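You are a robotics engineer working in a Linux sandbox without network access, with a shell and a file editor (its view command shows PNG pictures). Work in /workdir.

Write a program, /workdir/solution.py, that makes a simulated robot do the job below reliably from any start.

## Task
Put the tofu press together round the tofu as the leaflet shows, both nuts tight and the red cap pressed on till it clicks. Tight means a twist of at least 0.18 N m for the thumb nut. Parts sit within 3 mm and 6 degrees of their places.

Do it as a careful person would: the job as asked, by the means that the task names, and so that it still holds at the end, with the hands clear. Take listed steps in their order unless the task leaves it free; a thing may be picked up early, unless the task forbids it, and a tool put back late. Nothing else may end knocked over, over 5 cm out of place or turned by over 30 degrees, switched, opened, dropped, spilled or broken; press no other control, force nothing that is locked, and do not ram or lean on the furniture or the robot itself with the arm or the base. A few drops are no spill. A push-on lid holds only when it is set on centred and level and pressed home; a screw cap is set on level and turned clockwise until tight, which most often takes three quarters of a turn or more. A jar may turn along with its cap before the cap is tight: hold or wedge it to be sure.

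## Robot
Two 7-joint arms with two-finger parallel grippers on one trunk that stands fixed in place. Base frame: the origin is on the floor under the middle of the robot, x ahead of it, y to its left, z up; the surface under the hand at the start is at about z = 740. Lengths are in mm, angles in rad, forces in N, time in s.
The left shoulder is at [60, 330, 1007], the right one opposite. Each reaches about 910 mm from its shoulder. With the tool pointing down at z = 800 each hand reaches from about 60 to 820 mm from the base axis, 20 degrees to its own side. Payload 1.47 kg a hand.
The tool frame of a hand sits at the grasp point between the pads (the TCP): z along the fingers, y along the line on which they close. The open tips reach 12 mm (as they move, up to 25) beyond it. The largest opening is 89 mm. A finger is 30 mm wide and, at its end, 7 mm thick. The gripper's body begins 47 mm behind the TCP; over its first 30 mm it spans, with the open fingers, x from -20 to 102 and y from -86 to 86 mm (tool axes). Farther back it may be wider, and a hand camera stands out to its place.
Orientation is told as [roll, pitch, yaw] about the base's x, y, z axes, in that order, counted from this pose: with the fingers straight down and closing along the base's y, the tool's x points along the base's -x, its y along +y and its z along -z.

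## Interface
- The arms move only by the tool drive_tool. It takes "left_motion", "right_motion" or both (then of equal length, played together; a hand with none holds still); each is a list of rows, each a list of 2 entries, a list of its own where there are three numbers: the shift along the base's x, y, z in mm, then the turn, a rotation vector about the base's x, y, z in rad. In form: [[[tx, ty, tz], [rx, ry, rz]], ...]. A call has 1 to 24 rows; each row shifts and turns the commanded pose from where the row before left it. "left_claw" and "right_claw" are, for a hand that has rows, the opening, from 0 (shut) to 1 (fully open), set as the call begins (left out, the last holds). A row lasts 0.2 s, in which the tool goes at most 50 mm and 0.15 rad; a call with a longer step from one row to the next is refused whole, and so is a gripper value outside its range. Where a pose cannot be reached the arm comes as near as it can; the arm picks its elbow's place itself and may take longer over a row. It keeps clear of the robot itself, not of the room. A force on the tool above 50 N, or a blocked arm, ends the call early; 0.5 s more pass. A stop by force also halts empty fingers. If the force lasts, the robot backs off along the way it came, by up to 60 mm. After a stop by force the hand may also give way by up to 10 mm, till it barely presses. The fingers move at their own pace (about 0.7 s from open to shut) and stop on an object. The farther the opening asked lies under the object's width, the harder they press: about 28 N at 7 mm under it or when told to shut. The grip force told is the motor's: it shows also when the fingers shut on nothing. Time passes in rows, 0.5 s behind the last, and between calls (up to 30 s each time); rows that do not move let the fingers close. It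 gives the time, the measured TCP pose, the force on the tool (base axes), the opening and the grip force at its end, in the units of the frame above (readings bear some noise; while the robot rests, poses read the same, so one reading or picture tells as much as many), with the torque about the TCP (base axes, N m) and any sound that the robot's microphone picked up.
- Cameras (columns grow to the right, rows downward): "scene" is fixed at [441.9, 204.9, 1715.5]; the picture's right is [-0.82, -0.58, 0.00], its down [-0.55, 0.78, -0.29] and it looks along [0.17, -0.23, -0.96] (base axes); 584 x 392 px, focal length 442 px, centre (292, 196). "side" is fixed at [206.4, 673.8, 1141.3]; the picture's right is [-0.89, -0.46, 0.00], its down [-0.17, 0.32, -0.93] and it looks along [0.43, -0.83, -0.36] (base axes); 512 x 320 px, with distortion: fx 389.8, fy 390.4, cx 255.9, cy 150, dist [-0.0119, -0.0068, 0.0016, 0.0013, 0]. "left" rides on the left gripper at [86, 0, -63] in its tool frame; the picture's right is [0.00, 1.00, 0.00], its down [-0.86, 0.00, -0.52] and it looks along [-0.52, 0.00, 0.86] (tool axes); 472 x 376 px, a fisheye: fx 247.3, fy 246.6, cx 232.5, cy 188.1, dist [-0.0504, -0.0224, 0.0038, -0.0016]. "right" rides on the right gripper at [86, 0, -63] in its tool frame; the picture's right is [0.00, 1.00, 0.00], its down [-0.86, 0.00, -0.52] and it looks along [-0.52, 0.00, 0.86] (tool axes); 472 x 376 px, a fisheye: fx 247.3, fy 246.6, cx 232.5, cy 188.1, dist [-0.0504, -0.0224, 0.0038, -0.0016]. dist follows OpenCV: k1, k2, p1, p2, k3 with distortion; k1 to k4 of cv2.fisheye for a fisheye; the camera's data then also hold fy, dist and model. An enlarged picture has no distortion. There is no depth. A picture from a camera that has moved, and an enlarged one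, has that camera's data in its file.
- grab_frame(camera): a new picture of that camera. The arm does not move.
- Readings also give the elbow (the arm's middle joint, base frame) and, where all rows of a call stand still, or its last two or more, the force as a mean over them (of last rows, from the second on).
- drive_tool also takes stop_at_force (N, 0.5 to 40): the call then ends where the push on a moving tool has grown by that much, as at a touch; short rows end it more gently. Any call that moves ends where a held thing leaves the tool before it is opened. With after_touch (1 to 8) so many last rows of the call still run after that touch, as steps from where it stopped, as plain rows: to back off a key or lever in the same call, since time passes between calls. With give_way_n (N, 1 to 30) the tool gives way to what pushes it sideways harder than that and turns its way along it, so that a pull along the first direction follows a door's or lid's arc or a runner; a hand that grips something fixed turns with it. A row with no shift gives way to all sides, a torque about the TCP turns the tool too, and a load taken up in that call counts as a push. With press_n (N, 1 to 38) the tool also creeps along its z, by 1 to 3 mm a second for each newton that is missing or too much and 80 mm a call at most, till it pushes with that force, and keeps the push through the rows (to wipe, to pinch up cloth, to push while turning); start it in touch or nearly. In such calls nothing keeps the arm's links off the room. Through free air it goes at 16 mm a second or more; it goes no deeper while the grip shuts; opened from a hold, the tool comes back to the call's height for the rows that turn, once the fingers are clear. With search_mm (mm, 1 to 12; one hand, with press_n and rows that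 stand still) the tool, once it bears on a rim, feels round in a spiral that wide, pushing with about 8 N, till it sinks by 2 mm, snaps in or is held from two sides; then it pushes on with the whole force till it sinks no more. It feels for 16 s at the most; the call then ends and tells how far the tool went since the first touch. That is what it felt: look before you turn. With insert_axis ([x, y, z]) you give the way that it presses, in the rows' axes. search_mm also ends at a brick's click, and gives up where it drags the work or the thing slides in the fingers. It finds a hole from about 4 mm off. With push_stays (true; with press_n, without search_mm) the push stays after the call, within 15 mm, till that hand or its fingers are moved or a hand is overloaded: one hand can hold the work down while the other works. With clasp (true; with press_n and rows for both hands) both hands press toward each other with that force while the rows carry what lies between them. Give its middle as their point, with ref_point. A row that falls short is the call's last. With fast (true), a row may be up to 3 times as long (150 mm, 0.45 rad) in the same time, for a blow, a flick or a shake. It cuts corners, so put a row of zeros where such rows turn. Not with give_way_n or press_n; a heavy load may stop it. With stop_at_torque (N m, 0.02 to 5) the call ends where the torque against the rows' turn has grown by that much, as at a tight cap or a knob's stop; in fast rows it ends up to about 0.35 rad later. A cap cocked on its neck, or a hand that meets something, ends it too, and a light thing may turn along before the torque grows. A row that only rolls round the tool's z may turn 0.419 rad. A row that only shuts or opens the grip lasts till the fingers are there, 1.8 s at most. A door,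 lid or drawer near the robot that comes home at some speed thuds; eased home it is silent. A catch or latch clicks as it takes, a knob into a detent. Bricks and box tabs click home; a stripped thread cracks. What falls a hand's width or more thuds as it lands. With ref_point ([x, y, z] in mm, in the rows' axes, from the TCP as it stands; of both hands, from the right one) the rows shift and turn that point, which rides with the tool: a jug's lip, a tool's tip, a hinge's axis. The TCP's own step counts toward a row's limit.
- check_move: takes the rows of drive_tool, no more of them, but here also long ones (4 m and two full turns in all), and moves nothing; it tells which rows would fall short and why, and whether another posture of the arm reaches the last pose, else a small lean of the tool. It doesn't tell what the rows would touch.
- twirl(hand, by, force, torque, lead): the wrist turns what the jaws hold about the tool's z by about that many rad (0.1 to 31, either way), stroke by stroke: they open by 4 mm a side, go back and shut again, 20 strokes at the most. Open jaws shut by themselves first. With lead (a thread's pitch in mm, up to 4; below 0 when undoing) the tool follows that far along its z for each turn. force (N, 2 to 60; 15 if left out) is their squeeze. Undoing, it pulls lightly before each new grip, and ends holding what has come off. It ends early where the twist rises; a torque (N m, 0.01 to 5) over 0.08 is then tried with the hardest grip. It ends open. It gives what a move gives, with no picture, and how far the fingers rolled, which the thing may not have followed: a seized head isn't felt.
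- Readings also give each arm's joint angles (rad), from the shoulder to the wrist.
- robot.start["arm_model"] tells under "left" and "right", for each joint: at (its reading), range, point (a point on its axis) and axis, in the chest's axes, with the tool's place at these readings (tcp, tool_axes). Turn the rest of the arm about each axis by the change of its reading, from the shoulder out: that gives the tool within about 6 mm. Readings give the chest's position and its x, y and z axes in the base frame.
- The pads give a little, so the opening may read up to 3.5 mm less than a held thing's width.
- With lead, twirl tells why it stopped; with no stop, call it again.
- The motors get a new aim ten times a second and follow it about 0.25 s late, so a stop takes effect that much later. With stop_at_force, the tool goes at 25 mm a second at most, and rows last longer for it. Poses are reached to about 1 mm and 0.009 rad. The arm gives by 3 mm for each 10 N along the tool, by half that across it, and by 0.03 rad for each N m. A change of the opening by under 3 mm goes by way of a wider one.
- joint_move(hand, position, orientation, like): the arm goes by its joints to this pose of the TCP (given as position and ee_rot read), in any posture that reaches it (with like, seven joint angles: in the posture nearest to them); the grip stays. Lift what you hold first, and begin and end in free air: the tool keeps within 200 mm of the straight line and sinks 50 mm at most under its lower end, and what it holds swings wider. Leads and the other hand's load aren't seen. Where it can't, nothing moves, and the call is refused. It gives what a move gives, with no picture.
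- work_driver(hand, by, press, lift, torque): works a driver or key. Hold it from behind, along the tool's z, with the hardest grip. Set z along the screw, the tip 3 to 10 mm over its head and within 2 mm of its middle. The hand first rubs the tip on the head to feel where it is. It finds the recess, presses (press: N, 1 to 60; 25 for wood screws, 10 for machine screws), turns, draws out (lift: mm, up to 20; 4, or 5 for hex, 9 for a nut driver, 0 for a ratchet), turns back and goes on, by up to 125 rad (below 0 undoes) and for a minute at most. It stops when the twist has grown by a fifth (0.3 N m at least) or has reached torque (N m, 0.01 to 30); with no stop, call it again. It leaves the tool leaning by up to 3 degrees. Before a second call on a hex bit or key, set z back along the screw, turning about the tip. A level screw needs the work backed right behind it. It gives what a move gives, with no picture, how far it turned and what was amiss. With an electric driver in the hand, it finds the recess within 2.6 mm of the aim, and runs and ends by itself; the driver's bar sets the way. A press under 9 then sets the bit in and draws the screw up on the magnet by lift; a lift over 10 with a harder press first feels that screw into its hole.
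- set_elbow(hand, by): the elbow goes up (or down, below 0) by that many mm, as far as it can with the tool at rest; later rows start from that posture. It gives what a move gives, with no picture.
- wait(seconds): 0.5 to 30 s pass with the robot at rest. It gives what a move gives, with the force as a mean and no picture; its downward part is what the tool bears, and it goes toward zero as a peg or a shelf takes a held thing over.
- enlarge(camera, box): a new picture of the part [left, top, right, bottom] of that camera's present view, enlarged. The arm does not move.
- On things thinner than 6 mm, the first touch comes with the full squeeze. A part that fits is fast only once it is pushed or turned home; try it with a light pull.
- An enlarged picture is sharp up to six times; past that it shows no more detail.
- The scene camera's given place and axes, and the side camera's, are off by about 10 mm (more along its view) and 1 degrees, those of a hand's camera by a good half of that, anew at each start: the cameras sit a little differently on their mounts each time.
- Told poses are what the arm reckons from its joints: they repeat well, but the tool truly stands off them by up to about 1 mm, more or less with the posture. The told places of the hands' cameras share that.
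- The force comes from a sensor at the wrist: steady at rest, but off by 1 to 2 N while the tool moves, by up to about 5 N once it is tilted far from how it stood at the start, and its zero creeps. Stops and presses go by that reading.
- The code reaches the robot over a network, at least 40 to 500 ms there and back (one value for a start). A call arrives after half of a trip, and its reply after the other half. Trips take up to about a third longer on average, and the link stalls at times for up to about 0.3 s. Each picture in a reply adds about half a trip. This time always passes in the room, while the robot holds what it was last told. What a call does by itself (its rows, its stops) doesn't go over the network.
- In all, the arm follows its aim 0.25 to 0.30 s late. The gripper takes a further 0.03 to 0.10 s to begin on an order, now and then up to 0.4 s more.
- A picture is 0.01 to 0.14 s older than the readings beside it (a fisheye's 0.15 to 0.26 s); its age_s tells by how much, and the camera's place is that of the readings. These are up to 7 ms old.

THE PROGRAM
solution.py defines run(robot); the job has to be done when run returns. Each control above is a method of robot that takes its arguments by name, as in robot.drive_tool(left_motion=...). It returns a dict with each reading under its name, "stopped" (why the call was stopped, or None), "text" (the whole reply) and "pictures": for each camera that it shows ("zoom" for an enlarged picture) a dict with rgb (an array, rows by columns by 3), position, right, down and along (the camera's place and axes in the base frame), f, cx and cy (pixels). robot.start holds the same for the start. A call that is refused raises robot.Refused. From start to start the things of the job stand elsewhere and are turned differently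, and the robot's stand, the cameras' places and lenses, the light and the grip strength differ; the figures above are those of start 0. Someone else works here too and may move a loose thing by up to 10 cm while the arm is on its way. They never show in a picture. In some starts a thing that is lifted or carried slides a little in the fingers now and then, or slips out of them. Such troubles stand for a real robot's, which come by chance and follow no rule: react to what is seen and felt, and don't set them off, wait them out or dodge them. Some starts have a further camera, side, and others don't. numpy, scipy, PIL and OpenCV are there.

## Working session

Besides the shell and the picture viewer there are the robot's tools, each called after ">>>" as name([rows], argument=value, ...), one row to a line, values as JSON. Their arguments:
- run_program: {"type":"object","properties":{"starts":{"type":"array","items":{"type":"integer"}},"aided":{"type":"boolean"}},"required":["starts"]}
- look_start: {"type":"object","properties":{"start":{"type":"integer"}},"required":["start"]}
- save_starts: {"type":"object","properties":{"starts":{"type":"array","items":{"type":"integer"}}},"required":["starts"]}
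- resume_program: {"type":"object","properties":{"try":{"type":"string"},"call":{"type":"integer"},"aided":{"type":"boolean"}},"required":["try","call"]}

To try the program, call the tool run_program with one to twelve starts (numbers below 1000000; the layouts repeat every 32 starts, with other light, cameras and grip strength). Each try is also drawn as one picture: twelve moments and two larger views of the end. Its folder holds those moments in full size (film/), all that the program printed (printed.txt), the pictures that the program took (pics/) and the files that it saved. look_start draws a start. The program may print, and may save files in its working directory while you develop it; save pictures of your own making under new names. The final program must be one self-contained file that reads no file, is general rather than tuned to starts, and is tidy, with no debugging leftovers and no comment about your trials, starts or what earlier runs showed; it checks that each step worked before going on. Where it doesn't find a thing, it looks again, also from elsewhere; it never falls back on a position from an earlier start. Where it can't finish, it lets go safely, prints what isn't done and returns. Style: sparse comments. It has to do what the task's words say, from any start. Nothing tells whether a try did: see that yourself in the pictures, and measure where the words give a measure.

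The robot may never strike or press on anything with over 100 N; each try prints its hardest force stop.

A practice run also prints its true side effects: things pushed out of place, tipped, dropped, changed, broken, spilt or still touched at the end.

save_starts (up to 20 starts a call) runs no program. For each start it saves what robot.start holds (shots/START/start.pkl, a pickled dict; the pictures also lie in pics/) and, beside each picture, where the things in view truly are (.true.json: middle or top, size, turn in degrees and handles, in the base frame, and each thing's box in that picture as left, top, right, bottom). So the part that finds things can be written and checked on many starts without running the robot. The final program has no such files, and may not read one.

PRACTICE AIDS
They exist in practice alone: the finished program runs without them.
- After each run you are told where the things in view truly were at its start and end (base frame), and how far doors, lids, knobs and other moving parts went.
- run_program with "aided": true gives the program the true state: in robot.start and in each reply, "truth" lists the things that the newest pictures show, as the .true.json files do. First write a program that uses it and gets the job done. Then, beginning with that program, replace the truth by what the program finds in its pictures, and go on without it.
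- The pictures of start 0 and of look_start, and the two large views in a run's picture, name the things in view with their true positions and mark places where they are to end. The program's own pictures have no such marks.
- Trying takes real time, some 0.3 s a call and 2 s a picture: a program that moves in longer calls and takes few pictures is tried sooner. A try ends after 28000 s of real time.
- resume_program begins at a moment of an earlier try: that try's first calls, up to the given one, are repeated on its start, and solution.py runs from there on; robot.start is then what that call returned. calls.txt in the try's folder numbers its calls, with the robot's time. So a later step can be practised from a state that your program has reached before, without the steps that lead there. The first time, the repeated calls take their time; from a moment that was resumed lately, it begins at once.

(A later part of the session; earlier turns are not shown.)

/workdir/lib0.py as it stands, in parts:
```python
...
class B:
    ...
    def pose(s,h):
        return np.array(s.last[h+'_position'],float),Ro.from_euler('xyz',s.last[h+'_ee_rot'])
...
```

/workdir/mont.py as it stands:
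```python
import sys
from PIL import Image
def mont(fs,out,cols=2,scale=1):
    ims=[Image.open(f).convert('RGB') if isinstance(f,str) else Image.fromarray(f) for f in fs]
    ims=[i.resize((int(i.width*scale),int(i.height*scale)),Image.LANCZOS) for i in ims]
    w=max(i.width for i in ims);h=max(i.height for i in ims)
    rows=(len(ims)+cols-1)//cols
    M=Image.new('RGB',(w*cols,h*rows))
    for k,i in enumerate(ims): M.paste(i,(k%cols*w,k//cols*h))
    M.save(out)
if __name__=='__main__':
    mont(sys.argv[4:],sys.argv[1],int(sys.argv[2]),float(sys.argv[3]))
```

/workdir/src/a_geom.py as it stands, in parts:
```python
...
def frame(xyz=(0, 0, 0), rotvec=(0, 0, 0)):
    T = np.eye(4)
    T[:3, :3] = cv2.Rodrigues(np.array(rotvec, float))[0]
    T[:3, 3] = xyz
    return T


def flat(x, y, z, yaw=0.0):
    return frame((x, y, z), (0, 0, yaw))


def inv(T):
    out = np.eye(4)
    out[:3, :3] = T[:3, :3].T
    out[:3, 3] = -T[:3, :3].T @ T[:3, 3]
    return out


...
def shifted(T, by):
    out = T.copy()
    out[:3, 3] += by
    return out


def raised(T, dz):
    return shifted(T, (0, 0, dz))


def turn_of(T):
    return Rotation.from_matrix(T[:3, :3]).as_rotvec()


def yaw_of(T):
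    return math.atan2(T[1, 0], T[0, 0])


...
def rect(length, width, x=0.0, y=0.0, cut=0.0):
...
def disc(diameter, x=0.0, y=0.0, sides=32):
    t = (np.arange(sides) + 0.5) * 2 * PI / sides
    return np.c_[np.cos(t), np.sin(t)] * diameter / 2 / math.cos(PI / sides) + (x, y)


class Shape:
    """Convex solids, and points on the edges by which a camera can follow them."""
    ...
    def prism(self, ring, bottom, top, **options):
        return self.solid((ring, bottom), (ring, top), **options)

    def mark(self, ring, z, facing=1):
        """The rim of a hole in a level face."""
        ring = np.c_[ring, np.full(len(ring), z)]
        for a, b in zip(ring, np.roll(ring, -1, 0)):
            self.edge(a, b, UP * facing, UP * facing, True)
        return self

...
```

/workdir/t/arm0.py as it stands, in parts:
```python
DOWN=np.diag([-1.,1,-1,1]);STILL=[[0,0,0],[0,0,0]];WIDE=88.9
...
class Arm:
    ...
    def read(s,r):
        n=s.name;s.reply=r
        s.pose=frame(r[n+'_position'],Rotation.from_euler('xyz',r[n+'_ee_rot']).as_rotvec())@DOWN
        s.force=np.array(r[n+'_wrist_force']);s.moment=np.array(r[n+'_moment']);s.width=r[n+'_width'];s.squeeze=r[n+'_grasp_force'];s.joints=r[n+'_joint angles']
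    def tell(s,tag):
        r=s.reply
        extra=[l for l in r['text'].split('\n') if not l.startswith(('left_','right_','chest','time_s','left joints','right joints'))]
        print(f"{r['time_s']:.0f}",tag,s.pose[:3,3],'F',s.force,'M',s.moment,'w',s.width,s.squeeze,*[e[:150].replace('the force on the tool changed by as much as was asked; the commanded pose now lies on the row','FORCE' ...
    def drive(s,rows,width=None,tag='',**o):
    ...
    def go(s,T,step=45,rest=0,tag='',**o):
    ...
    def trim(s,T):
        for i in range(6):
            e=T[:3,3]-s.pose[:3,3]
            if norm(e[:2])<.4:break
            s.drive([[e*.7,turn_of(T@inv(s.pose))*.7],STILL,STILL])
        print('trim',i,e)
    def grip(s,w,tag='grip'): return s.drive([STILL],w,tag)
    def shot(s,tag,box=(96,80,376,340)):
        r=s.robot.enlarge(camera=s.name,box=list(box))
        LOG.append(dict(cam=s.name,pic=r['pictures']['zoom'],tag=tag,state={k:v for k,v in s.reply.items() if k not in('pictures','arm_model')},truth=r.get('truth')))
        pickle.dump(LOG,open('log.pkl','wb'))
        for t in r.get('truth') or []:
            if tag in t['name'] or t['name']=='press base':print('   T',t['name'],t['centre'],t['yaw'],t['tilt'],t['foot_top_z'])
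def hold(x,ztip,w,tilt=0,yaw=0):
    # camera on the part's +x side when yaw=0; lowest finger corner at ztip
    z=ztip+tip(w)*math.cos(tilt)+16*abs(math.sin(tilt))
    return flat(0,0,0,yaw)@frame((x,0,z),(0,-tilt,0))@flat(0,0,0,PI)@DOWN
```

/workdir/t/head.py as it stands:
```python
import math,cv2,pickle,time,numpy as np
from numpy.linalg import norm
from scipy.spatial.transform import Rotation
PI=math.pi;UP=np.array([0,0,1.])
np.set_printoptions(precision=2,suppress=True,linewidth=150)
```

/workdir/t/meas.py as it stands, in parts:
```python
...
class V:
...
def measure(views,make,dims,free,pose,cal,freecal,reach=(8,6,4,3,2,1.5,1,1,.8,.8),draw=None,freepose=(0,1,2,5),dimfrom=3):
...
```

>>> resume_program(try="006_start0", call=128, aided=true)

```text
start 0: the program ran to its end; ended at 255 s after 15 calls; force stops 0; side effects: tp bar is still touched; picture: runs/008_start0/film.png
truly, at the start (base frame, mm): press base middle [645.0, -30.0, 807.0], turned -90.0 degrees; drain grid middle [537.0, 242.0, 748.0], turned 60.0 degrees; firm tofu block middle [707.0, 241.0, 762.0], turned -91.0 degrees; tofu mould middle [608.0, -365.0, 769.0], turned 25.0 degrees; press plate middle [678.0, -241.0, 757.0], turned 13.0 degrees; cross bar middle [792.0, 43.0, 748.0], turned 86.0 degrees; thumb nut middle [503.0, 26.0, 749.0], turned -142.0 degrees; thumb nut middle [799.0, -270.0, 749.0], turned -136.0 degrees; spout cap middle [557.0, -185.0, 750.0], turned -173.0 degrees; tofu dish middle [707.0, 241.0, 745.0], turned -88.0 degrees
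truly, at the end (base frame, mm): press base middle [645.0, -30.0, 807.0], turned -90.0 degrees; drain grid middle [653.0, -29.0, 772.0], turned -90.0 degrees; firm tofu block middle [653.0, -29.0, 798.0], turned -90.0 degrees; tofu mould middle [653.0, -29.0, 799.0], turned 90.0 degrees; press plate middle [653.0, -28.0, 833.0], turned 90.0 degrees; cross bar middle [652.0, -30.0, 879.0], turned 91.0 degrees; thumb nut middle [503.0, 26.0, 749.0], turned -142.0 degrees; thumb nut middle [799.0, -270.0, 749.0], turned -136.0 degrees; spout cap middle [613.0, -102.0, 780.0], turned 69.0 degrees; leaflet middle [949.0, 17.0, 873.0], turned -86.0 degrees; tofu dish middle [707.0, 241.0, 745.0], turned -88.0 degrees
5.0]
   T press base [645.0, -30.0, 807.0] -90.0 0 [740.0, 875.0]
   T cross bar [749.0, 42.0, 907.0] 86.0 1 [898.0, 915.0]
253 over err [-1.2  -0.41  0.27] [651.9 -29.6 922.6] F [ 0.5 -0.8 -0.5] M [ 0.1   0.09 -0.02] w 26.9 27.5
   T press base [645.0, -30.0, 807.0] -90.0 0 [740.0, 875.0]
   T cross bar [651.0, -30.0, 892.0] 90.0 16 [880.0, 904.0]
trim 0 [ 0.3   0.21 -1.37]
   T press base [645.0, -30.0, 807.0] -90.0 0 [740.0, 875.0]
   T cross bar [652.0, -30.0, 879.0] 91.0 16 [862.0, 897.0]
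```

```bash
cd /workdir; cut -c1-230 runs/008_start0/printed.txt | sed 's/  */ /g' | grep -v 'press base'; tail -3 runs/008_start0/calls.txt; python3 - <<'E'
import pickle
from mont import mont
L=pickle.load(open('runs/008_start0/log.pkl','rb'))
mont([l['pic']['rgb'] for l in L[:1]+L[2:]],'t/a.png',4,0.9)
E
cat > t/m4.py <<'E'
import sys;sys.path.insert(0,'t')
from meas import *
exec(open('t/arm0.py').read())
cal=pickle.load(open('t/cal1.pkl','rb'))
L=pickle.load(open('runs/008_start0/log.pkl','rb'))
mk=lambda:Shape().prism(rect(205.8,25.6),0,16).mark(disc(9.4,88),16).mark(disc(9.4,-88),16)
for l in L[2:]:
    s=l['state'];T=frame(s['left_position'],Rotation.from_euler('xyz',s['left_ee_rot']).as_rotvec())@DOWN
    G=hold(0,3,26,math.radians(20));O=T@inv(G)
    P,_,_=measure([V(l)],mk,{},[],O,cal,False,reach=(4,3,3,2,2,1.5,1,1,.7),freepose=range(6))
    D=inv(O)@P;print(D[:3,3],turn_of(D)*1000)
E
python3 t/m4.py
```

```text
[ 0.23 -0.36 -0.9 ]
239 err [-0.65 -1.86 1.02] [702.6 71.5 926.7] F [1.1 0.4 0.3] M [-0.08 0.15 -0.06] w 42.1 0.0
242 pre err [-1.63 0.35 1.12] [774.6 54.5 803.9] F [ 0.7 -0.4 0.4] M [ 0.06 0.13 -0.01] w 42.1 0.1
244 at bar err [-1.25 0.34 1.12] [782. 43.7 776.8] F [0.8 0.2 0.1] M [-0.03 0.13 -0.03] w 42.1 0.0
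246 grip [781.8 43.7 777.8] F [2. 1.1 2.3] M [-0.01 0.11 -0.04] w 26.9 27.7
 T cross bar [789.0, 42.0, 748.0] 86.0 0 [740.0, 756.0]
250 lifted err [-1.45 -0.46 1.02] [741.8 42.9 936.7] F [ 1. 0.4 -0.4] M [-0.06 0.16 -0.06] w 26.9 27.3
 T cross bar [749.0, 42.0, 907.0] 86.0 1 [899.0, 915.0]
 T cross bar [749.0, 42.0, 907.0] 86.0 1 [898.0, 915.0]
253 over err [-1.2 -0.41 0.27] [651.9 -29.6 922.6] F [ 0.5 -0.8 -0.5] M [ 0.1 0.09 -0.02] w 26.9 27.5
 T cross bar [651.0, -30.0, 892.0] 90.0 16 [880.0, 904.0]
trim 0 [ 0.3 0.21 -1.37]
 T cross bar [652.0, -30.0, 879.0] 91.0 16 [862.0, 897.0]
 
141 253.2 s enlarge
142 254.8 s drive_tool
143 255.0 s enlarge
pose [751.4   43.57 903.33] -93.57 [-1.96  6.29] mad [0.09]
{}
[-1.34 -0.06 -2.88] [-1.96  6.29  6.68]
pose [652.09 -27.92 887.74] -89.76 [-0.7  11.11] mad [0.14]
{}
[-1.58  0.18 -3.04] [-0.7  11.11  7.92]
pose [653.03 -27.7  875.23] -88.62 [-0.95 46.93] mad [0.12]
{}
[-1.84  0.   -3.64] [-0.95 46.93 19.24]
```

View /workdir/t/a.png

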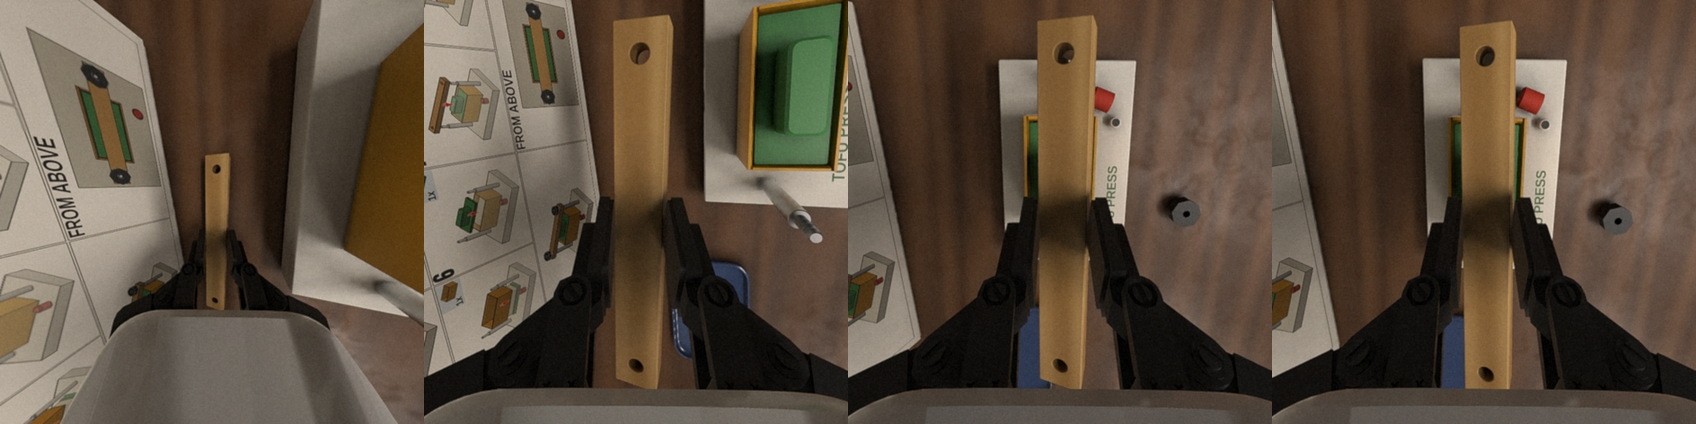

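```bash
cd /workdir; sed -n 135,141p runs/008_start0/calls.txt | tr '\n' ';'
cat t/head.py src/a_geom.py t/arm0.py > solution.py; cat >> solution.py <<'E'
def run(robot):
    L,R=Arm(robot,'left'),Arm(robot,'right');rad=math.radians
    def up(T,z=960): return raised(T,z-T[2,3])
    BL=flat(645.1,-29.2,739.5,rad(-89.9))
    L.aim=shifted(L.aim,[.2,.3,.5])
    G=inv(flat(749.3,42.9,898.5,rad(85.9-180)))@L.pose
    Q=BL@flat(0,8,111)@G
    L.go(raised(Q,40),rest=2,tag='over');L.go(raised(Q,27),rest=2);L.trim(raised(Q,27));L.shot('bar',(120,60,352,370))
    L.go(raised(L.aim,-33),step=2,stop_at_force=3,tag='bar down');print(L.pose[:3,3]-Q[:3,3]);L.shot('bar',(120,60,352,370))
    L.grip(40);L.go(up(Q,930),rest=2);L.shot('bar')
    G=hold(0,7,31.4);P=flat(503.1,26.9,739.5,rad(-119.4+22.5))@G
    L.go(up(P,930),width=50);L.aim=L.pose.copy();L.go(raised(P,30));L.go(P,stop_at_force=5,rest=2,tag='at nut');L.trim(P);L.grip(24);L.shot('nut',(160,170,310,320))
    Q=BL@flat(-88,8,127,rad(90))@G
    L.go(up(P,930));L.go(up(Q,930));L.go(raised(Q,12),rest=2);L.trim(raised(Q,12));L.shot('nut',(160,170,310,320))
    L.go(raised(L.aim,-12),step=1,stop_at_force=3,tag='nut down');print(L.pose[:3,3]-Q[:3,3]);L.shot('nut',(160,170,310,320))
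    for i in range(8):
        t=time.time()
        r=robot.twirl(hand='left',by=6.28,lead=1.25,torque=0.25);L.read(r);L.tell('twirl');print(time.time()-t,yaw_of(L.pose))
        L.shot('nut',(160,170,310,320))
        if r['stopped']:break
    print({k:v for k,v in r.items() if not k.startswith(('left_','right_','chest','text','truth'))})
    L.aim=L.pose.copy();L.go(raised(L.aim,30),rest=2,tag='up')
    print(' '*2000)
E
```

```text
135 246.1 s enlarge;136 247.7 s drive_tool;137 250.3 s drive_tool;138 250.6 s enlarge;139 251.0 s enlarge;140 252.9 s drive_tool;141 253.2 s enlarge;
```

>>> resume_program(try="008_start0", call=137, aided=true)

```text
start 0: the program ran to its end; ended at 479 s after 42 calls; force stops 0; side effects: none; picture: runs/009_start0/film.png
truly, at the start (base frame, mm): press base middle [645.0, -30.0, 807.0], turned -90.0 degrees; drain grid middle [537.0, 242.0, 748.0], turned 60.0 degrees; firm tofu block middle [707.0, 241.0, 762.0], turned -91.0 degrees; tofu mould middle [608.0, -365.0, 769.0], turned 25.0 degrees; press plate middle [678.0, -241.0, 757.0], turned 13.0 degrees; cross bar middle [792.0, 43.0, 748.0], turned 86.0 degrees; thumb nut middle [503.0, 26.0, 749.0], turned -142.0 degrees; thumb nut middle [799.0, -270.0, 749.0], turned -136.0 degrees; spout cap middle [557.0, -185.0, 750.0], turned -173.0 degrees; tofu dish middle [707.0, 241.0, 745.0], turned -88.0 degrees
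truly, at the end (base frame, mm): press base middle [645.0, -29.0, 807.0], turned -90.0 degrees; tofu mould middle [652.0, -28.0, 799.0], turned 90.0 degrees; press plate middle [652.0, -27.0, 833.0], turned 90.0 degrees; cross bar middle [653.0, -28.0, 859.0], turned 90.0 degrees; thumb nut middle [653.0, 59.0, 876.0], turned -55.0 degrees; thumb nut middle [799.0, -270.0, 749.0], turned -136.0 degrees; spout cap middle [612.0, -101.0, 780.0], turned 69.0 degrees; tofu dish middle [707.0, 241.0, 745.0], turned -88.0 degrees; leaflet middle [949.0, 17.0, 873.0], turned -86.0 degrees
the wrist rose to the torque asked for
44.32980513572693 -0.34259265358979385
   T press base [645.0, -29.0, 807.0] -90.0 0 [740.0, 875.0]
   T thumb nut [653.0, 59.0, 876.0] -55.0 0 [867.0, 885.0]
   T thumb nut [799.0, -270.0, 749.0] -136.0 0 [740.0, 758.0]
{'stopped': 'the twist at the wrist rose to the torque asked for', 'time_s': 477.0, 'fingers rolled': 0.157, 'strokes': 2, 'pictures': {}}
479 up err [ 0.1 -0.4  0.4] [653.   58.7 930.1] F [ 0.3  0.1 -0.1] M [-0.03  0.05 -0.01] w 50.3 0.2
```

```bash
cd /workdir; cut -c1-420 runs/009_start0/printed.txt | sed 's/  */ /g' | grep -v 'press base\|799.0, -270'; python3 - <<'E'
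import pickle
from mont import mont
L=pickle.load(open('runs/009_start0/log.pkl','rb'))
mont([l['pic']['rgb'] for l in L[1:7]+L[-1:]],'t/a.png',4,0.8)
E
```

```text
252 over err [-0.71 0.43 -0.9 ] [645. -29.2 927.6] F [ 0.7 0.3 -0.6] M [-0.04 0.12 -0.04] w 26.9 27.3
trim 0 [ 0.31 -0.03 0.5 ]
 T cross bar [653.0, -31.0, 885.0] 90.0 1 [877.0, 893.0]
258 [642.5 -29.7 890.9] F [-6.4 3.4 3.9] M [0.1 0.26 0.02] w 18.3 7.8 stopped in row 16 (left hand): FORCE's line, as far along as t
258 bar down err [-3.21 -0.07 8.4 ] [642.5 -29.7 890.9] F [-6.4 3.4 3.9] M [0.1 0.26 0.02] w 18.3 7.8 stopped in row 16 (left hand): FORCE's line, as far along as t
[-3.21 -0.07 2.4 ]
 T cross bar [654.0, -30.0, 859.0] 90.0 4 [850.0, 868.0]
260 grip [645.3 -29.4 889.5] F [0.9 0.4 0.1] M [-0.06 0.14 -0.05] w 39.8 0.0
261 err [ 3.29 0.43 -1.2 ] [649. -29.2 928.8] F [ 1.2 0.2 -0.1] M [-0.06 0.17 -0.05] w 39.8 0.0
 T cross bar [654.0, -30.0, 859.0] 90.0 0 [851.0, 867.0]
263 err [ 3.3 0.3 -1. ] [506.4 27.2 929. ] F [-0.2 -0.2 0.1] M [ 0.03 -0.02 0. ] w 49.5 0.1
267 at nut err [-0.7 -0.1 -0.29] [502.4 26.8 770.8] F [0.1 0. 0.5] M [-0.01 0.02 0. ] w 49.5 0.0
trim 4 [-0.1 0.3 0.09]
274 grip [503.2 26.6 770.9] F [0.1 0. 0.1] M [ 0. 0.03 -0.01] w 33.9 26.4
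 T thumb nut [503.0, 26.0, 749.0] -142.0 1 [740.0, 759.0]
trim 4 [ 0.25 -0.19 -0.31]
 T thumb nut [653.0, 59.0, 888.0] -44.0 1 [879.0, 898.0]
289 [652.8 58.5 905.3] F [-0.3 -0.6 0.1] M [-0.02 0.03 -0.01] w 33.9 26.3 stopped in row 8 (left hand): FORCE's line, as far along as th
289 nut down err [-0.35 -0.28 6.47] [652.8 58.5 905.3] F [-0.3 -0.6 0.1] M [-0.02 0.03 -0.01] w 33.9 26.3 stopped in row 8 (left hand): FORCE's line, as far along as th
[-0.15 -0.31 7.21]
 T thumb nut [653.0, 59.0, 883.0] -44.0 0 [874.0, 892.0]
309 twirl [653. 58.4 903.8] F [ 0. -0.1 0.2] M [0.01 0.01 0. ] w 50.7 0.1 fingers rolled: 6.283 strokes: 3
41.58802580833435 -3.1395926535897933
 T thumb nut [653.0, 59.0, 882.0] -44.0 0 [873.0, 891.0]
338 twirl [652.7 58.4 902.8] F [-0.2 -0.3 0.2] M [ 0.04 -0.02 0. ] w 50.7 0.0 fingers rolled: 6.283 strokes: 3
55.57728314399719 -3.1365926535897932
 T thumb nut [653.0, 59.0, 881.0] -44.0 0 [872.0, 890.0]
368 twirl [653. 58.7 902.3] F [ 0.7 -0.4 0.3] M [0.05 0.11 0. ] w 50.7 0.0 fingers rolled: 6.283 strokes: 3
57.444275856018066 -3.1305926535897934
 T thumb nut [653.0, 59.0, 879.0] -43.0 0 [870.0, 888.0]
396 twirl [652.5 59. 902.2] F [ 0. -0.4 0.2] M [0.06 0. 0. ] w 50.7 0.0 fingers rolled: 6.283 strokes: 3
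72.46896743774414 -3.1235926535897933
 T thumb nut [653.0, 59.0, 878.0] -42.0 0 [869.0, 887.0]
426 twirl [653.1 58.9 900.9] F [ 0.7 -0.1 0.9] M [ 0.01 0.1 -0.01] w 50.7 0.0 fingers rolled: 6.283 strokes: 3
63.501415967941284 -3.129592653589793
 T thumb nut [653.0, 59.0, 877.0] -43.0 0 [868.0, 886.0]
455 twirl [652.6 58.9 900. ] F [ 0.2 -0.3 0.4] M [0.02 0.03 0. ] w 50.7 0.1 fingers rolled: 6.283 strokes: 3
88.23261499404907 -3.1275926535897933
 T thumb nut [653.0, 59.0, 876.0] -42.0 0 [867.0, 885.0]
477 twirl [652.9 59.1 899.7] F [0.3 0.1 0.1] M [-0.03 0.04 0. ] w 50.3 0.1 fingers rolled: 0.157 strokes: 2 stopped: the twist at the wrist rose to the torque asked for
44.32980513572693 -0.34259265358979385
 T thumb nut [653.0, 59.0, 876.0] -55.0 0 [867.0, 885.0]
{'stopped': 'the twist at the wrist rose to the torque asked for', 'time_s': 477.0, 'fingers rolled': 0.157, 'strokes': 2, 'pictures': {}}
479 up err [ 0.1 -0.4 0.4] [653. 58.7 930.1] F [ 0.3 0.1 -0.1] M [-0.03 0.05 -0.01] w 50.3 0.2
 
```

View /workdir/t/a.png

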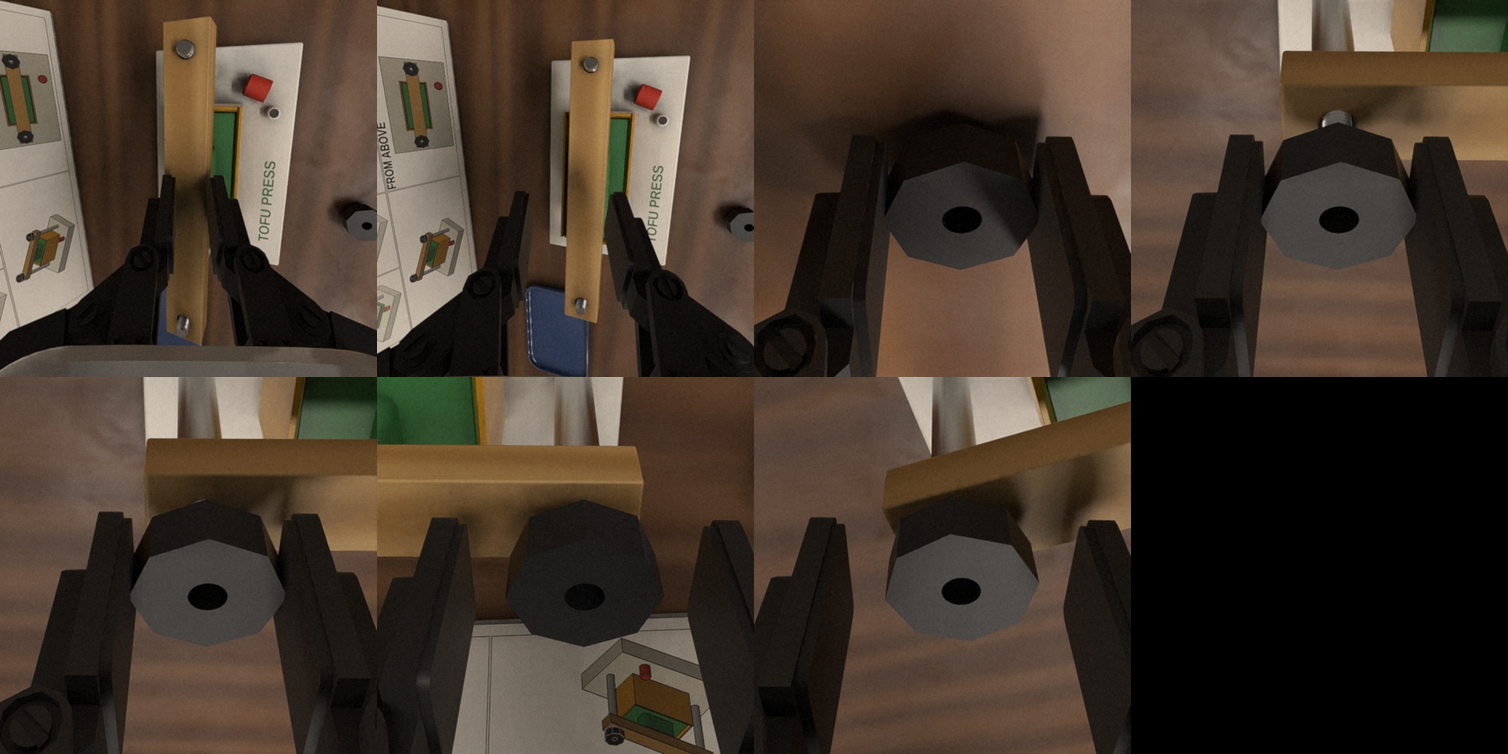

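```bash
cd /workdir; grep -n 'twirl' runs/009_start0/calls.txt | head -1
cat t/head.py src/a_geom.py t/arm0.py > solution.py; cat >> solution.py <<'E'
def run(robot):
    L,R=Arm(robot,'left'),Arm(robot,'right');rad=math.radians
    t=time.time()
    def roll(a,per=.41,**o):
        n=math.ceil(abs(a)/per)
        return L.drive([[[0,0,0],[0,0,a/n]]]*n,**o)
    print(L.joints)
    roll(-rad(45+22.5),tag='first',stop_at_torque=.15);print(L.joints)
    for i in range(7):
        L.grip(40,'');L.drive([[[0,0,-.9],[0,0,0]]]);roll(rad(270),tag='back');print(L.joints);L.grip(28.5);r=roll(-rad(270),tag='turn',stop_at_torque=.15);print(time.time()-t)
        if i in(0,6):L.shot('nut',(160,170,310,320))
        if r['stopped']:break
    L.grip(40,'');roll(rad(270),tag='back');L.grip(24)
    r=roll(-rad(270),per=.2,tag='slow',stop_at_torque=.1);print(yaw_of(L.pose))
    for i in range(14):
        r=L.drive([[[0,0,0],[0,0,-.04]]]+[STILL]*4,tag='step');print(yaw_of(L.pose))
        if 'heard' in r:break
    L.shot('nut',(160,170,310,320));L.grip(45)
    L.aim=L.pose.copy();L.go(raised(L.aim,30),rest=2,tag='up')
    print(' '*2000)
E
```

```text
165:165 309.0 s twirl
```

>>> resume_program(try="009_start0", call=163, aided=true)

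```text
start 0: the program ran to its end; ended at 407 s after 59 calls; force stops 0; side effects: none; picture: runs/010_start0/film.png
truly, at the start (base frame, mm): press base middle [645.0, -30.0, 807.0], turned -90.0 degrees; drain grid middle [537.0, 242.0, 748.0], turned 60.0 degrees; firm tofu block middle [707.0, 241.0, 762.0], turned -91.0 degrees; tofu mould middle [608.0, -365.0, 769.0], turned 25.0 degrees; press plate middle [678.0, -241.0, 757.0], turned 13.0 degrees; cross bar middle [792.0, 43.0, 748.0], turned 86.0 degrees; thumb nut middle [503.0, 26.0, 749.0], turned -142.0 degrees; thumb nut middle [799.0, -270.0, 749.0], turned -136.0 degrees; spout cap middle [557.0, -185.0, 750.0], turned -173.0 degrees; tofu dish middle [707.0, 241.0, 745.0], turned -88.0 degrees
truly, at the end (base frame, mm): press base middle [645.0, -28.0, 807.0], turned -90.0 degrees; tofu mould middle [652.0, -27.0, 799.0], turned 90.0 degrees; press plate middle [652.0, -27.0, 833.0], turned 90.0 degrees; cross bar middle [653.0, -28.0, 859.0], turned 90.0 degrees; thumb nut middle [653.0, 59.0, 876.0], turned -75.0 degrees; thumb nut middle [799.0, -270.0, 749.0], turned -136.0 degrees; spout cap middle [612.0, -100.0, 780.0], turned 69.0 degrees; tofu dish middle [707.0, 241.0, 745.0], turned -88.0 degrees; leaflet middle [949.0, 17.0, 873.0], turned -86.0 degrees
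.18] w 31.6 27.1
-0.9115926535897934
403 step [652.9  59.1 897.8] F [-1.4 -1.2  0.5] M [ 0.1  -0.08  0.24] w 31.6 27.3
-0.9515926535897934
   T press base [645.0, -29.0, 807.0] -90.0 0 [740.0, 875.0]
   T thumb nut [653.0, 59.0, 876.0] -75.0 0 [867.0, 885.0]
   T thumb nut [799.0, -270.0, 749.0] -136.0 0 [740.0, 758.0]
405 grip [652.9  59.  898.2] F [ 0.1 -0.4  0.3] M [ 0.05  0.02 -0.01] w 44.9 0.0
407 up err [-0.6 -0.4  0.1] [652.3  58.6 928.3] F [ 0.2 -0.4  0.2] M [0.06 0.02 0.  ] w 44.9 0.0
```

```bash
cd /workdir; cut -c1-250 runs/010_start0/printed.txt | sed 's/  */ /g' | grep -v 'press base\|799.0, -270\| grip '
```

```text
[0.485, 0.696, -0.089, 1.23, 0.068, 1.218, 0.393]
290 first [652.9 58.5 904.9] F [-2.5 -0.5 0.6] M [-0.04 0.04 0.03] w 33.9 25.5
[0.349, 0.703, 0.124, 1.22, -0.084, 1.227, -0.709]
297 back [652.5 59.6 904.7] F [ 0. -0.1 -0.1] M [ 0.01 0.01 -0.01] w 40.2 0.1 left hand out of reach, approached as far as the arm can: row 12 (row 12: joint 7 at its end (1 is at the shoulder); short by 0.0 mm and 0.384 rad)
[1.086, 1.424, -1.785, 1.157, 1.522, 1.822, 3.054]
302 turn [653. 58.5 903.8] F [ 0.1 -2.6 0.2] M [-0.1 -0.06 0.02] w 31.6 10.0
46.312915325164795
 T thumb nut [653.0, 59.0, 882.0] -21.0 0 [873.0, 891.0]
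309 back [652.4 58.6 903.2] F [ 0.1 -0.3 0.2] M [0.04 0.02 0. ] w 40.2 0.1
[1.084, 1.422, -1.78, 1.148, 1.515, 1.82, 3.067]
314 turn [652.7 58.5 902.6] F [ 2.4 -1.6 0.2] M [-0.02 -0.01 -0.02] w 31.6 8.4
75.20984435081482
320 back [652.7 59.1 902.7] F [ 0.5 -0.6 0.5] M [0.09 0.07 0. ] w 40.2 0.2
[1.086, 1.421, -1.777, 1.152, 1.511, 1.815, 3.06]
325 turn [652.9 58.9 901.8] F [ 0.5 -0.5 0. ] M [0.05 0.07 0.03] w 31.6 8.6
98.26395463943481
330 back [652.6 59.4 901.3] F [0. 0. 0.1] M [-0.01 0. 0. ] w 40.2 0.1
[1.086, 1.428, -1.782, 1.155, 1.52, 1.82, 3.065]
335 turn [652.8 58.6 900.5] F [ 3.1 -2.7 -0.1] M [0.06 0.03 0.03] w 31.2 8.3
119.7475974559784
340 back [652.5 59.2 901. ] F [ 0.1 -0.2 0.2] M [ 0.03 0.02 -0.01] w 40.2 0.0
[1.086, 1.428, -1.78, 1.154, 1.518, 1.817, 3.06]
345 turn [652.7 58.9 899.9] F [ 0.4 0.2 -1.7] M [0. 0.03 0. ] w 31.2 8.3
145.44813060760498
352 back [652.3 58.8 899.7] F [ 0. -0.2 0.5] M [ 0.02 0. -0.01] w 40.2 0.1
[1.091, 1.417, -1.761, 1.159, 1.501, 1.805, 3.06]
356 turn [652.9 58.4 898.6] F [ 2.7 -2. 0.4] M [-0.03 -0.05 0.02] w 31.2 8.1
172.35865330696106
362 back [652.8 58.9 899. ] F [ 0.3 -0.1 0.2] M [0. 0.05 0. ] w 40.2 0.1
[1.086, 1.435, -1.785, 1.157, 1.527, 1.819, 3.058]
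366 turn [652.8 58.9 898.4] F [ 0.2 -0.9 0.2] M [ 0.15 0.04 -0.01] w 31.2 8.0
196.19258642196655
 T thumb nut [653.0, 59.0, 876.0] 158.0 0 [867.0, 885.0]
371 back [652.8 59.4 898.9] F [0.2 0. 0.7] M [-0.01 0.03 -0.01] w 40.2 0.0
378 slow [652.8 58.7 898.3] F [ 0.3 -0.4 0.4] M [ 0.1 0.06 -0.1 ] w 31.2 27.4 stopped in row 20 (left hand): the torque grew by the amount asked; the commanded pose is now the measured one
-0.40659265358979396
380 step [652.8 58.7 898.3] F [ 0.8 -0.7 0.7] M [0.06 0.1 0.06] w 31.2 27.5
-0.4385926535897936
381 step [652.8 58.6 898.3] F [ 0.5 -0.5 0.4] M [0.05 0.07 0.08] w 31.2 27.5
-0.4805926535897938
383 step [652.8 58.6 898.3] F [ 0.3 -0.3 0.2] M [0. 0.03 0.08] w 31.2 27.5
-0.5165926535897937
385 step [652.8 58.6 898.3] F [ 0.4 -0.5 0.7] M [-0.01 0.05 0.11] w 31.2 27.2
-0.5565926535897935
387 step [652.8 58.6 898.3] F [ 0.8 -1.1 0.4] M [ 0.19 -0.05 0.11] w 31.2 27.7
-0.6005926535897934
389 step [652.8 58.6 898.2] F [-0.3 -0.8 -0.2] M [ 0.35 -0.28 0.1 ] w 31.2 27.0
-0.6365926535897933
390 step [652.8 58.7 898.1] F [-1.7 -1.6 0.8] M [ 0.34 -0.11 0. ] w 31.2 27.3
-0.6785926535897933
392 step [652.7 58.7 898. ] F [ 1.2 -0.6 0. ] M [-0.17 0.31 0.14] w 31.6 27.2
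-0.7165926535897934
394 step [652.7 58.6 897.9] F [ 0.8 1. -0.1] M [-0.19 -0.09 0.24] w 31.6 27.8
-0.7575926535897928
396 step [652.7 58.7 897.8] F [-1.4 -1.5 0.2] M [0.17 0.06 0.09] w 31.6 27.8
-0.795592653589793
398 step [652.7 58.7 897.8] F [-2.5 -1.8 0.3] M [ 0.31 -0.13 0.13] w 31.6 27.9
-0.8345926535897932
400 step [652.8 58.8 897.8] F [-2.2 -1. 0.2] M [ 0.24 -0.26 0.22] w 31.6 27.2
-0.8725926535897931
401 step [652.7 59. 897.8] F [-2. -0.7 0.3] M [ 0.14 -0.1 0.18] w 31.6 27.1
-0.9115926535897934
403 step [652.9 59.1 897.8] F [-1.4 -1.2 0.5] M [ 0.1 -0.08 0.24] w 31.6 27.3
-0.9515926535897934
 T thumb nut [653.0, 59.0, 876.0] -75.0 0 [867.0, 885.0]
407 up err [-0.6 -0.4 0.1] [652.3 58.6 928.3] F [ 0.2 -0.4 0.2] M [0.06 0.02 0. ] w 44.9 0.0
 
```

```bash
cd /workdir; tail -5 runs/010_start0/calls.txt | tr '\n' ';'
cat t/head.py src/a_geom.py t/arm0.py > solution.py; cat >> solution.py <<'E'
def run(robot):
    L,R=Arm(robot,'left'),Arm(robot,'right');rad=math.radians
    for i in range(14):
        ms=[]
        for k in range(4):
            L.read(robot.wait(seconds=.5));ms.append(L.moment[2])
        print(round(yaw_of(L.pose),2),np.array(ms),L.force,L.width,L.squeeze)
        r=L.drive([[[0,0,0],[0,0,-.12]]]+[STILL]*2)
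        if 'heard' in r:print(r['heard']);break
        if i in (5,9):L.shot('nut',(160,170,310,320))
    L.shot('nut',(160,170,310,320));L.grip(45)
    L.aim=L.pose.copy();L.go(raised(L.aim,30),rest=2,tag='up')
    print(' '*2000)
E
```

```text
218 401.3 s drive_tool;219 403.2 s drive_tool;220 403.4 s enlarge;221 405.1 s drive_tool;222 406.6 s drive_tool;
```

>>> resume_program(try="010_start0", call=219, aided=true)

```text
start 0: the program ran to its end; ended at 499 s after 75 calls; force stops 0; side effects: none; picture: runs/011_start0/film.png
truly, at the start (base frame, mm): press base middle [645.0, -30.0, 807.0], turned -90.0 degrees; drain grid middle [537.0, 242.0, 748.0], turned 60.0 degrees; firm tofu block middle [707.0, 241.0, 762.0], turned -91.0 degrees; tofu mould middle [608.0, -365.0, 769.0], turned 25.0 degrees; press plate middle [678.0, -241.0, 757.0], turned 13.0 degrees; cross bar middle [792.0, 43.0, 748.0], turned 86.0 degrees; thumb nut middle [503.0, 26.0, 749.0], turned -142.0 degrees; thumb nut middle [799.0, -270.0, 749.0], turned -136.0 degrees; spout cap middle [557.0, -185.0, 750.0], turned -173.0 degrees; tofu dish middle [707.0, 241.0, 745.0], turned -88.0 degrees
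truly, at the end (base frame, mm): press base middle [645.0, -28.0, 807.0], turned -91.0 degrees; tofu mould middle [653.0, -27.0, 799.0], turned 89.0 degrees; press plate middle [653.0, -26.0, 833.0], turned 90.0 degrees; cross bar middle [653.0, -27.0, 859.0], turned 89.0 degrees; thumb nut middle [654.0, 60.0, 876.0], turned -86.0 degrees; thumb nut middle [799.0, -270.0, 749.0], turned -136.0 degrees; spout cap middle [612.0, -99.0, 780.0], turned 68.0 degrees; tofu dish middle [707.0, 241.0, 745.0], turned -88.0 degrees; leaflet middle [949.0, 17.0, 873.0], turned -86.0 degrees
  0.7  0.4] 33.9 28.3
-2.4 [-0.11 -0.18  0.02 -0.16] [ 0.1 -1.1  5.1] 33.5 27.6
-2.53 [-0.18 -0.13 -0.25 -0.03] [-1.   0.7  0.2] 32.8 28.2
   T press base [645.0, -28.0, 807.0] -91.0 0 [740.0, 875.0]
   T thumb nut [654.0, 60.0, 876.0] -86.0 0 [867.0, 885.0]
   T thumb nut [799.0, -270.0, 749.0] -136.0 0 [740.0, 758.0]
498 grip [652.9  58.1 898.6] F [-0.1 -0.5  0.3] M [ 0.07 -0.02  0.  ] w 44.9 0.1
499 up err [-0.3  0.8 -0.2] [652.6  58.9 928.4] F [ 0.2 -0.5  0.1] M [0.07 0.03 0.  ] w 44.9 0.0
```

```bash
cd /workdir; cut -c1-250 $(ls -d runs/* | tail -1)/printed.txt | sed 's/  */ /g' | grep -v '799.0, -270'
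```

```text
-0.95 [0.33 0.1 0.28 0.1 ] [-2.8 -0.3 -0.1] 31.6 27.4
-1.08 [0.33 0.39 0.23 0.26] [4.3 0.9 0. ] 31.6 28.4
-1.19 [0.27 0.25 0.22 0.21] [0.4 3. 0.3] 32.4 28.3
-1.31 [0.17 0.27 0.19 0.24] [3.2 3.6 0.4] 33.1 27.7
-1.44 [0.05 0.17 0.01 0.03] [-1.7 -0.3 1.3] 33.9 27.9
-1.56 [-0.05 0.04 -0.1 -0.06] [-2.1 1.3 0.3] 33.9 27.7
 T press base [645.0, -28.0, 807.0] -90.0 0 [740.0, 875.0]
 T thumb nut [653.0, 60.0, 876.0] -85.0 0 [867.0, 885.0]
-1.69 [-0.05 -0.13 -0.14 -0.05] [-0.3 0.1 0.3] 33.1 28.3
-1.81 [-0.16 -0.25 -0.24 -0.27] [-2.3 0.3 0.4] 32.0 27.9
-1.91 [0.35 0.36 0.22 0.18] [1.6 1.5 2.1] 31.6 27.6
-2.04 [0.14 0.18 0.09 0.23] [1. 0.1 0.4] 32.8 27.9
 T press base [645.0, -28.0, 807.0] -91.0 0 [740.0, 875.0]
 T thumb nut [654.0, 60.0, 876.0] -87.0 0 [867.0, 885.0]
-2.16 [0.29 0.14 0.14 0.02] [3.5 1.3 0.3] 33.5 27.7
-2.28 [ 0.04 -0.06 -0.08 0.05] [-0.3 0.7 0.4] 33.9 28.3
-2.4 [-0.11 -0.18 0.02 -0.16] [ 0.1 -1.1 5.1] 33.5 27.6
-2.53 [-0.18 -0.13 -0.25 -0.03] [-1. 0.7 0.2] 32.8 28.2
 T press base [645.0, -28.0, 807.0] -91.0 0 [740.0, 875.0]
 T thumb nut [654.0, 60.0, 876.0] -86.0 0 [867.0, 885.0]
498 grip [652.9 58.1 898.6] F [-0.1 -0.5 0.3] M [ 0.07 -0.02 0. ] w 44.9 0.1
499 up err [-0.3 0.8 -0.2] [652.6 58.9 928.4] F [ 0.2 -0.5 0.1] M [0.07 0.03 0. ] w 44.9 0.0
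 
```

>>> save_starts(starts=[32,33,34,35,36,37,38,39,40,41,42,43,44,45,46,47])

```text
shots/32: start.pkl, pics/000_scene.true.json, pics/000_right.true.json, pics/000_left.true.json, pics/000_side.true.json
shots/33: start.pkl, pics/000_scene.true.json, pics/000_right.true.json, pics/000_left.true.json, pics/000_side.true.json
shots/34: start.pkl, pics/000_scene.true.json, pics/000_right.true.json, pics/000_left.true.json, pics/000_side.true.json
shots/35: start.pkl, pics/000_scene.true.json, pics/000_right.true.json, pics/000_left.true.json, pics/000_side.true.json
shots/36: start.pkl, pics/000_scene.true.json, pics/000_right.true.json, pics/000_left.true.json, pics/000_side.true.json
shots/37: start.pkl, pics/000_scene.true.json, pics/000_right.true.json, pics/000_left.true.json, pics/000_side.true.json
shots/38: start.pkl, pics/000_scene.true.json, pics/000_right.true.json, pics/000_left.true.json, pics/000_side.true.json
shots/39: start.pkl, pics/000_scene.true.json, pics/000_right.true.json, pics/000_left.true.json, pics/000_side.true.json
shots/40: start.pkl, pics/000_scene.true.json, pics/000_right.true.json, pics/000_left.true.json, pics/000_side.true.json
shots/41: start.pkl, pics/000_scene.true.json, pics/000_right.true.json, pics/000_left.true.json, pics/000_side.true.json
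shots/42: start.pkl, pics/000_scene.true.json, pics/000_right.true.json, pics/000_left.true.json, pics/000_side.true.json
shots/43: start.pkl, pics/000_scene.true.json, pics/000_right.true.json, pics/000_left.true.json, pics/000_side.true.json
shots/44: start.pkl, pics/000_scene.true.json, pics/000_right.true.json, pics/000_left.true.json, pics/000_side.true.json
shots/45: start.pkl, pics/000_scene.true.json, pics/000_right.true.json, pics/000_left.true.json, pics/000_side.true.json
shots/46: start.pkl, pics/000_scene.true.json, pics/000_right.true.json, pics/000_left.true.json, pics/000_side.true.json
shots/47: start.pkl, pics/000_scene.true.json, pics/000_right.true.json, pics/000_left.true.json, pics/000_side.true.json
```

```bash
cd /workdir; cat > t/col.py <<'E'
import json,pickle,glob,numpy as np,cv2,sys
sys.path.insert(0,'.')
from mont import mont
np.set_printoptions(precision=2,suppress=True,linewidth=150)
S={};ims=[]
for s in list(range(16))+list(range(32,48)):
    d=pickle.load(open(f'shots/{s}/start.pkl','rb'));p=d['pictures']['scene']
    if s>=32: print(s,list(d['pictures']),p['rgb'].shape,p.get('dist'),d['pictures']['left']['f'],d['chest position'][2],d['left_position'],end='; ') if s%5==0 or p.get('dist') or 'side' not in d['pictures'] else None
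    A=np.array([p['right'],p['down'],p['along']])
    def proj(P):
        q=(P-p['position'])@A.T;return q[...,:2]/q[...,2:]*p['f']+[p['cx'],p['cy']]
    X,Y=np.meshgrid(np.arange(1200,100,-4.),np.arange(900,-900,-4.),indexing='ij')
    if s in(2,5,12,13,34,37,41,45):
        im=cv2.remap(p['rgb'],proj(np.dstack([X,Y,0*X+740])).astype(np.float32),None,cv2.INTER_LINEAR)
        cv2.rectangle(im,(75,62),(375,225),(0,255,255),1);ims.append(im)
    L=np.log(cv2.GaussianBlur(p['rgb'].astype(np.float32),(0,0),.7)+6)
    F=np.dstack([L[...,0]-L[...,1],L[...,2]-L[...,1],L[...,1]])
    X,Y=np.meshgrid(np.arange(350,850,10.),np.arange(-500,500,10.));u=proj(np.dstack([X,Y,0*X+740])).reshape(-1,2).astype(int)
    u=u[(u>=0).all(1)&(u<[584,392]).all(1)];t=np.median(F[u[:,1],u[:,0]],0);S.setdefault('table abs',[]).append(t)
    for o in json.load(open(f'shots/{s}/pics/000_scene.true.json'))['things']:
        b=o['box'];c=np.array([b[0]+b[2],b[1]+b[3]])/2;n=o['name']
        if n=='leaflet':print(o)
        f=F[b[1]:b[3],b[0]:b[2]].reshape(-1,3)
        if n=='tofu mould':v=np.median(f[f[:,1]<np.percentile(f[:,1],20)],0)
        elif n=='press base':v=np.median(f[f[:,2]>np.percentile(f[:,2],70)],0)
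        else:v=np.median(F[int(c[1])-2:int(c[1])+3,int(c[0])-2:int(c[0])+3].reshape(-1,3),0)
        S.setdefault(n,[]).append(v-t)
print()
for n,v in S.items():print(n,*np.percentile(v,[5,50,95],axis=0).T)
mont(ims,'t/a.png',4)
E
python3 t/col.py
```

```text
Traceback (most recent call last):
  File "/workdir/t/col.py", line 21, in <module>
    b=o['box'];c=np.array([b[0]+b[2],b[1]+b[3]])/2;n=o['name']
      ~^^^^^^^
KeyError: 'box'
```

View /workdir/t/a.png

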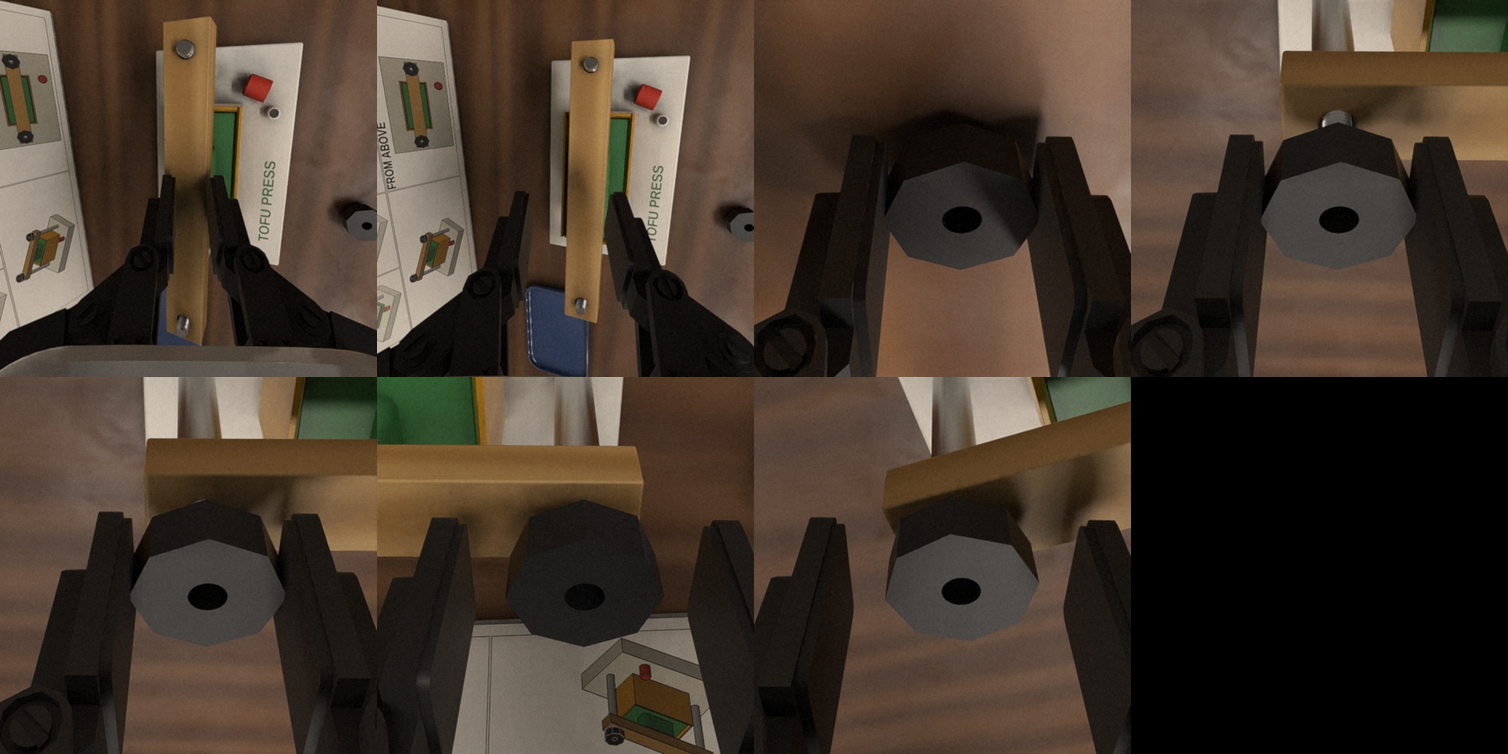

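```bash
cd /workdir; sed -i "s/        b=o\['box'\]/        if 'box' not in o:continue\n        b=o['box']/" t/col.py; python3 t/col.py 2>&1 | cut -c1-900
```

```text
35 ['scene', 'right', 'left', 'side'] (392, 584, 3) None 247.3 1007.1 [407.1, 219.9, 1062.0]; 40 ['scene', 'right', 'left', 'side'] (392, 584, 3) None 247.3 1007.1 [356.7, 161.5, 1092.4]; 45 ['scene', 'right', 'left', 'side'] (392, 584, 3) None 247.3 1007.1 [368.8, 131.3, 1095.2]; 
table abs [0.25 0.29 0.34] [-0.34 -0.29 -0.21] [4.04 4.21 4.39]
press base [-0.28 -0.27 -0.25] [0.19 0.22 0.24] [0.92 1.03 1.17]
drain grid [-0.8  -0.76 -0.47] [-0.23 -0.19  0.05] [0.3  0.47 0.71]
firm tofu block [-0.24 -0.23 -0.21] [0.09 0.12 0.14] [0.76 0.92 1.  ]
tofu mould [0.05 0.08 0.11] [-1.22 -1.07 -0.46] [-0.13  0.12  0.4 ]
press plate [-0.9  -0.83 -0.78] [-0.28 -0.24 -0.22] [0.08 0.41 0.65]
cross bar [-0.05 -0.02 -0.  ] [-0.26 -0.23 -0.2 ] [0.37 0.46 0.64]
thumb nut [-0.31 -0.29 -0.25] [0.22 0.26 0.28] [-0.81 -0.46 -0.21]
spout cap [0.59 0.66 0.7 ] [0.03 0.05 0.09] [-0.46 -0.13  0.03]
tofu dish [-0.51 -0.47 -0.22] [0.09 0.59 0.64] [-0.17 -0.06  0.79]
```

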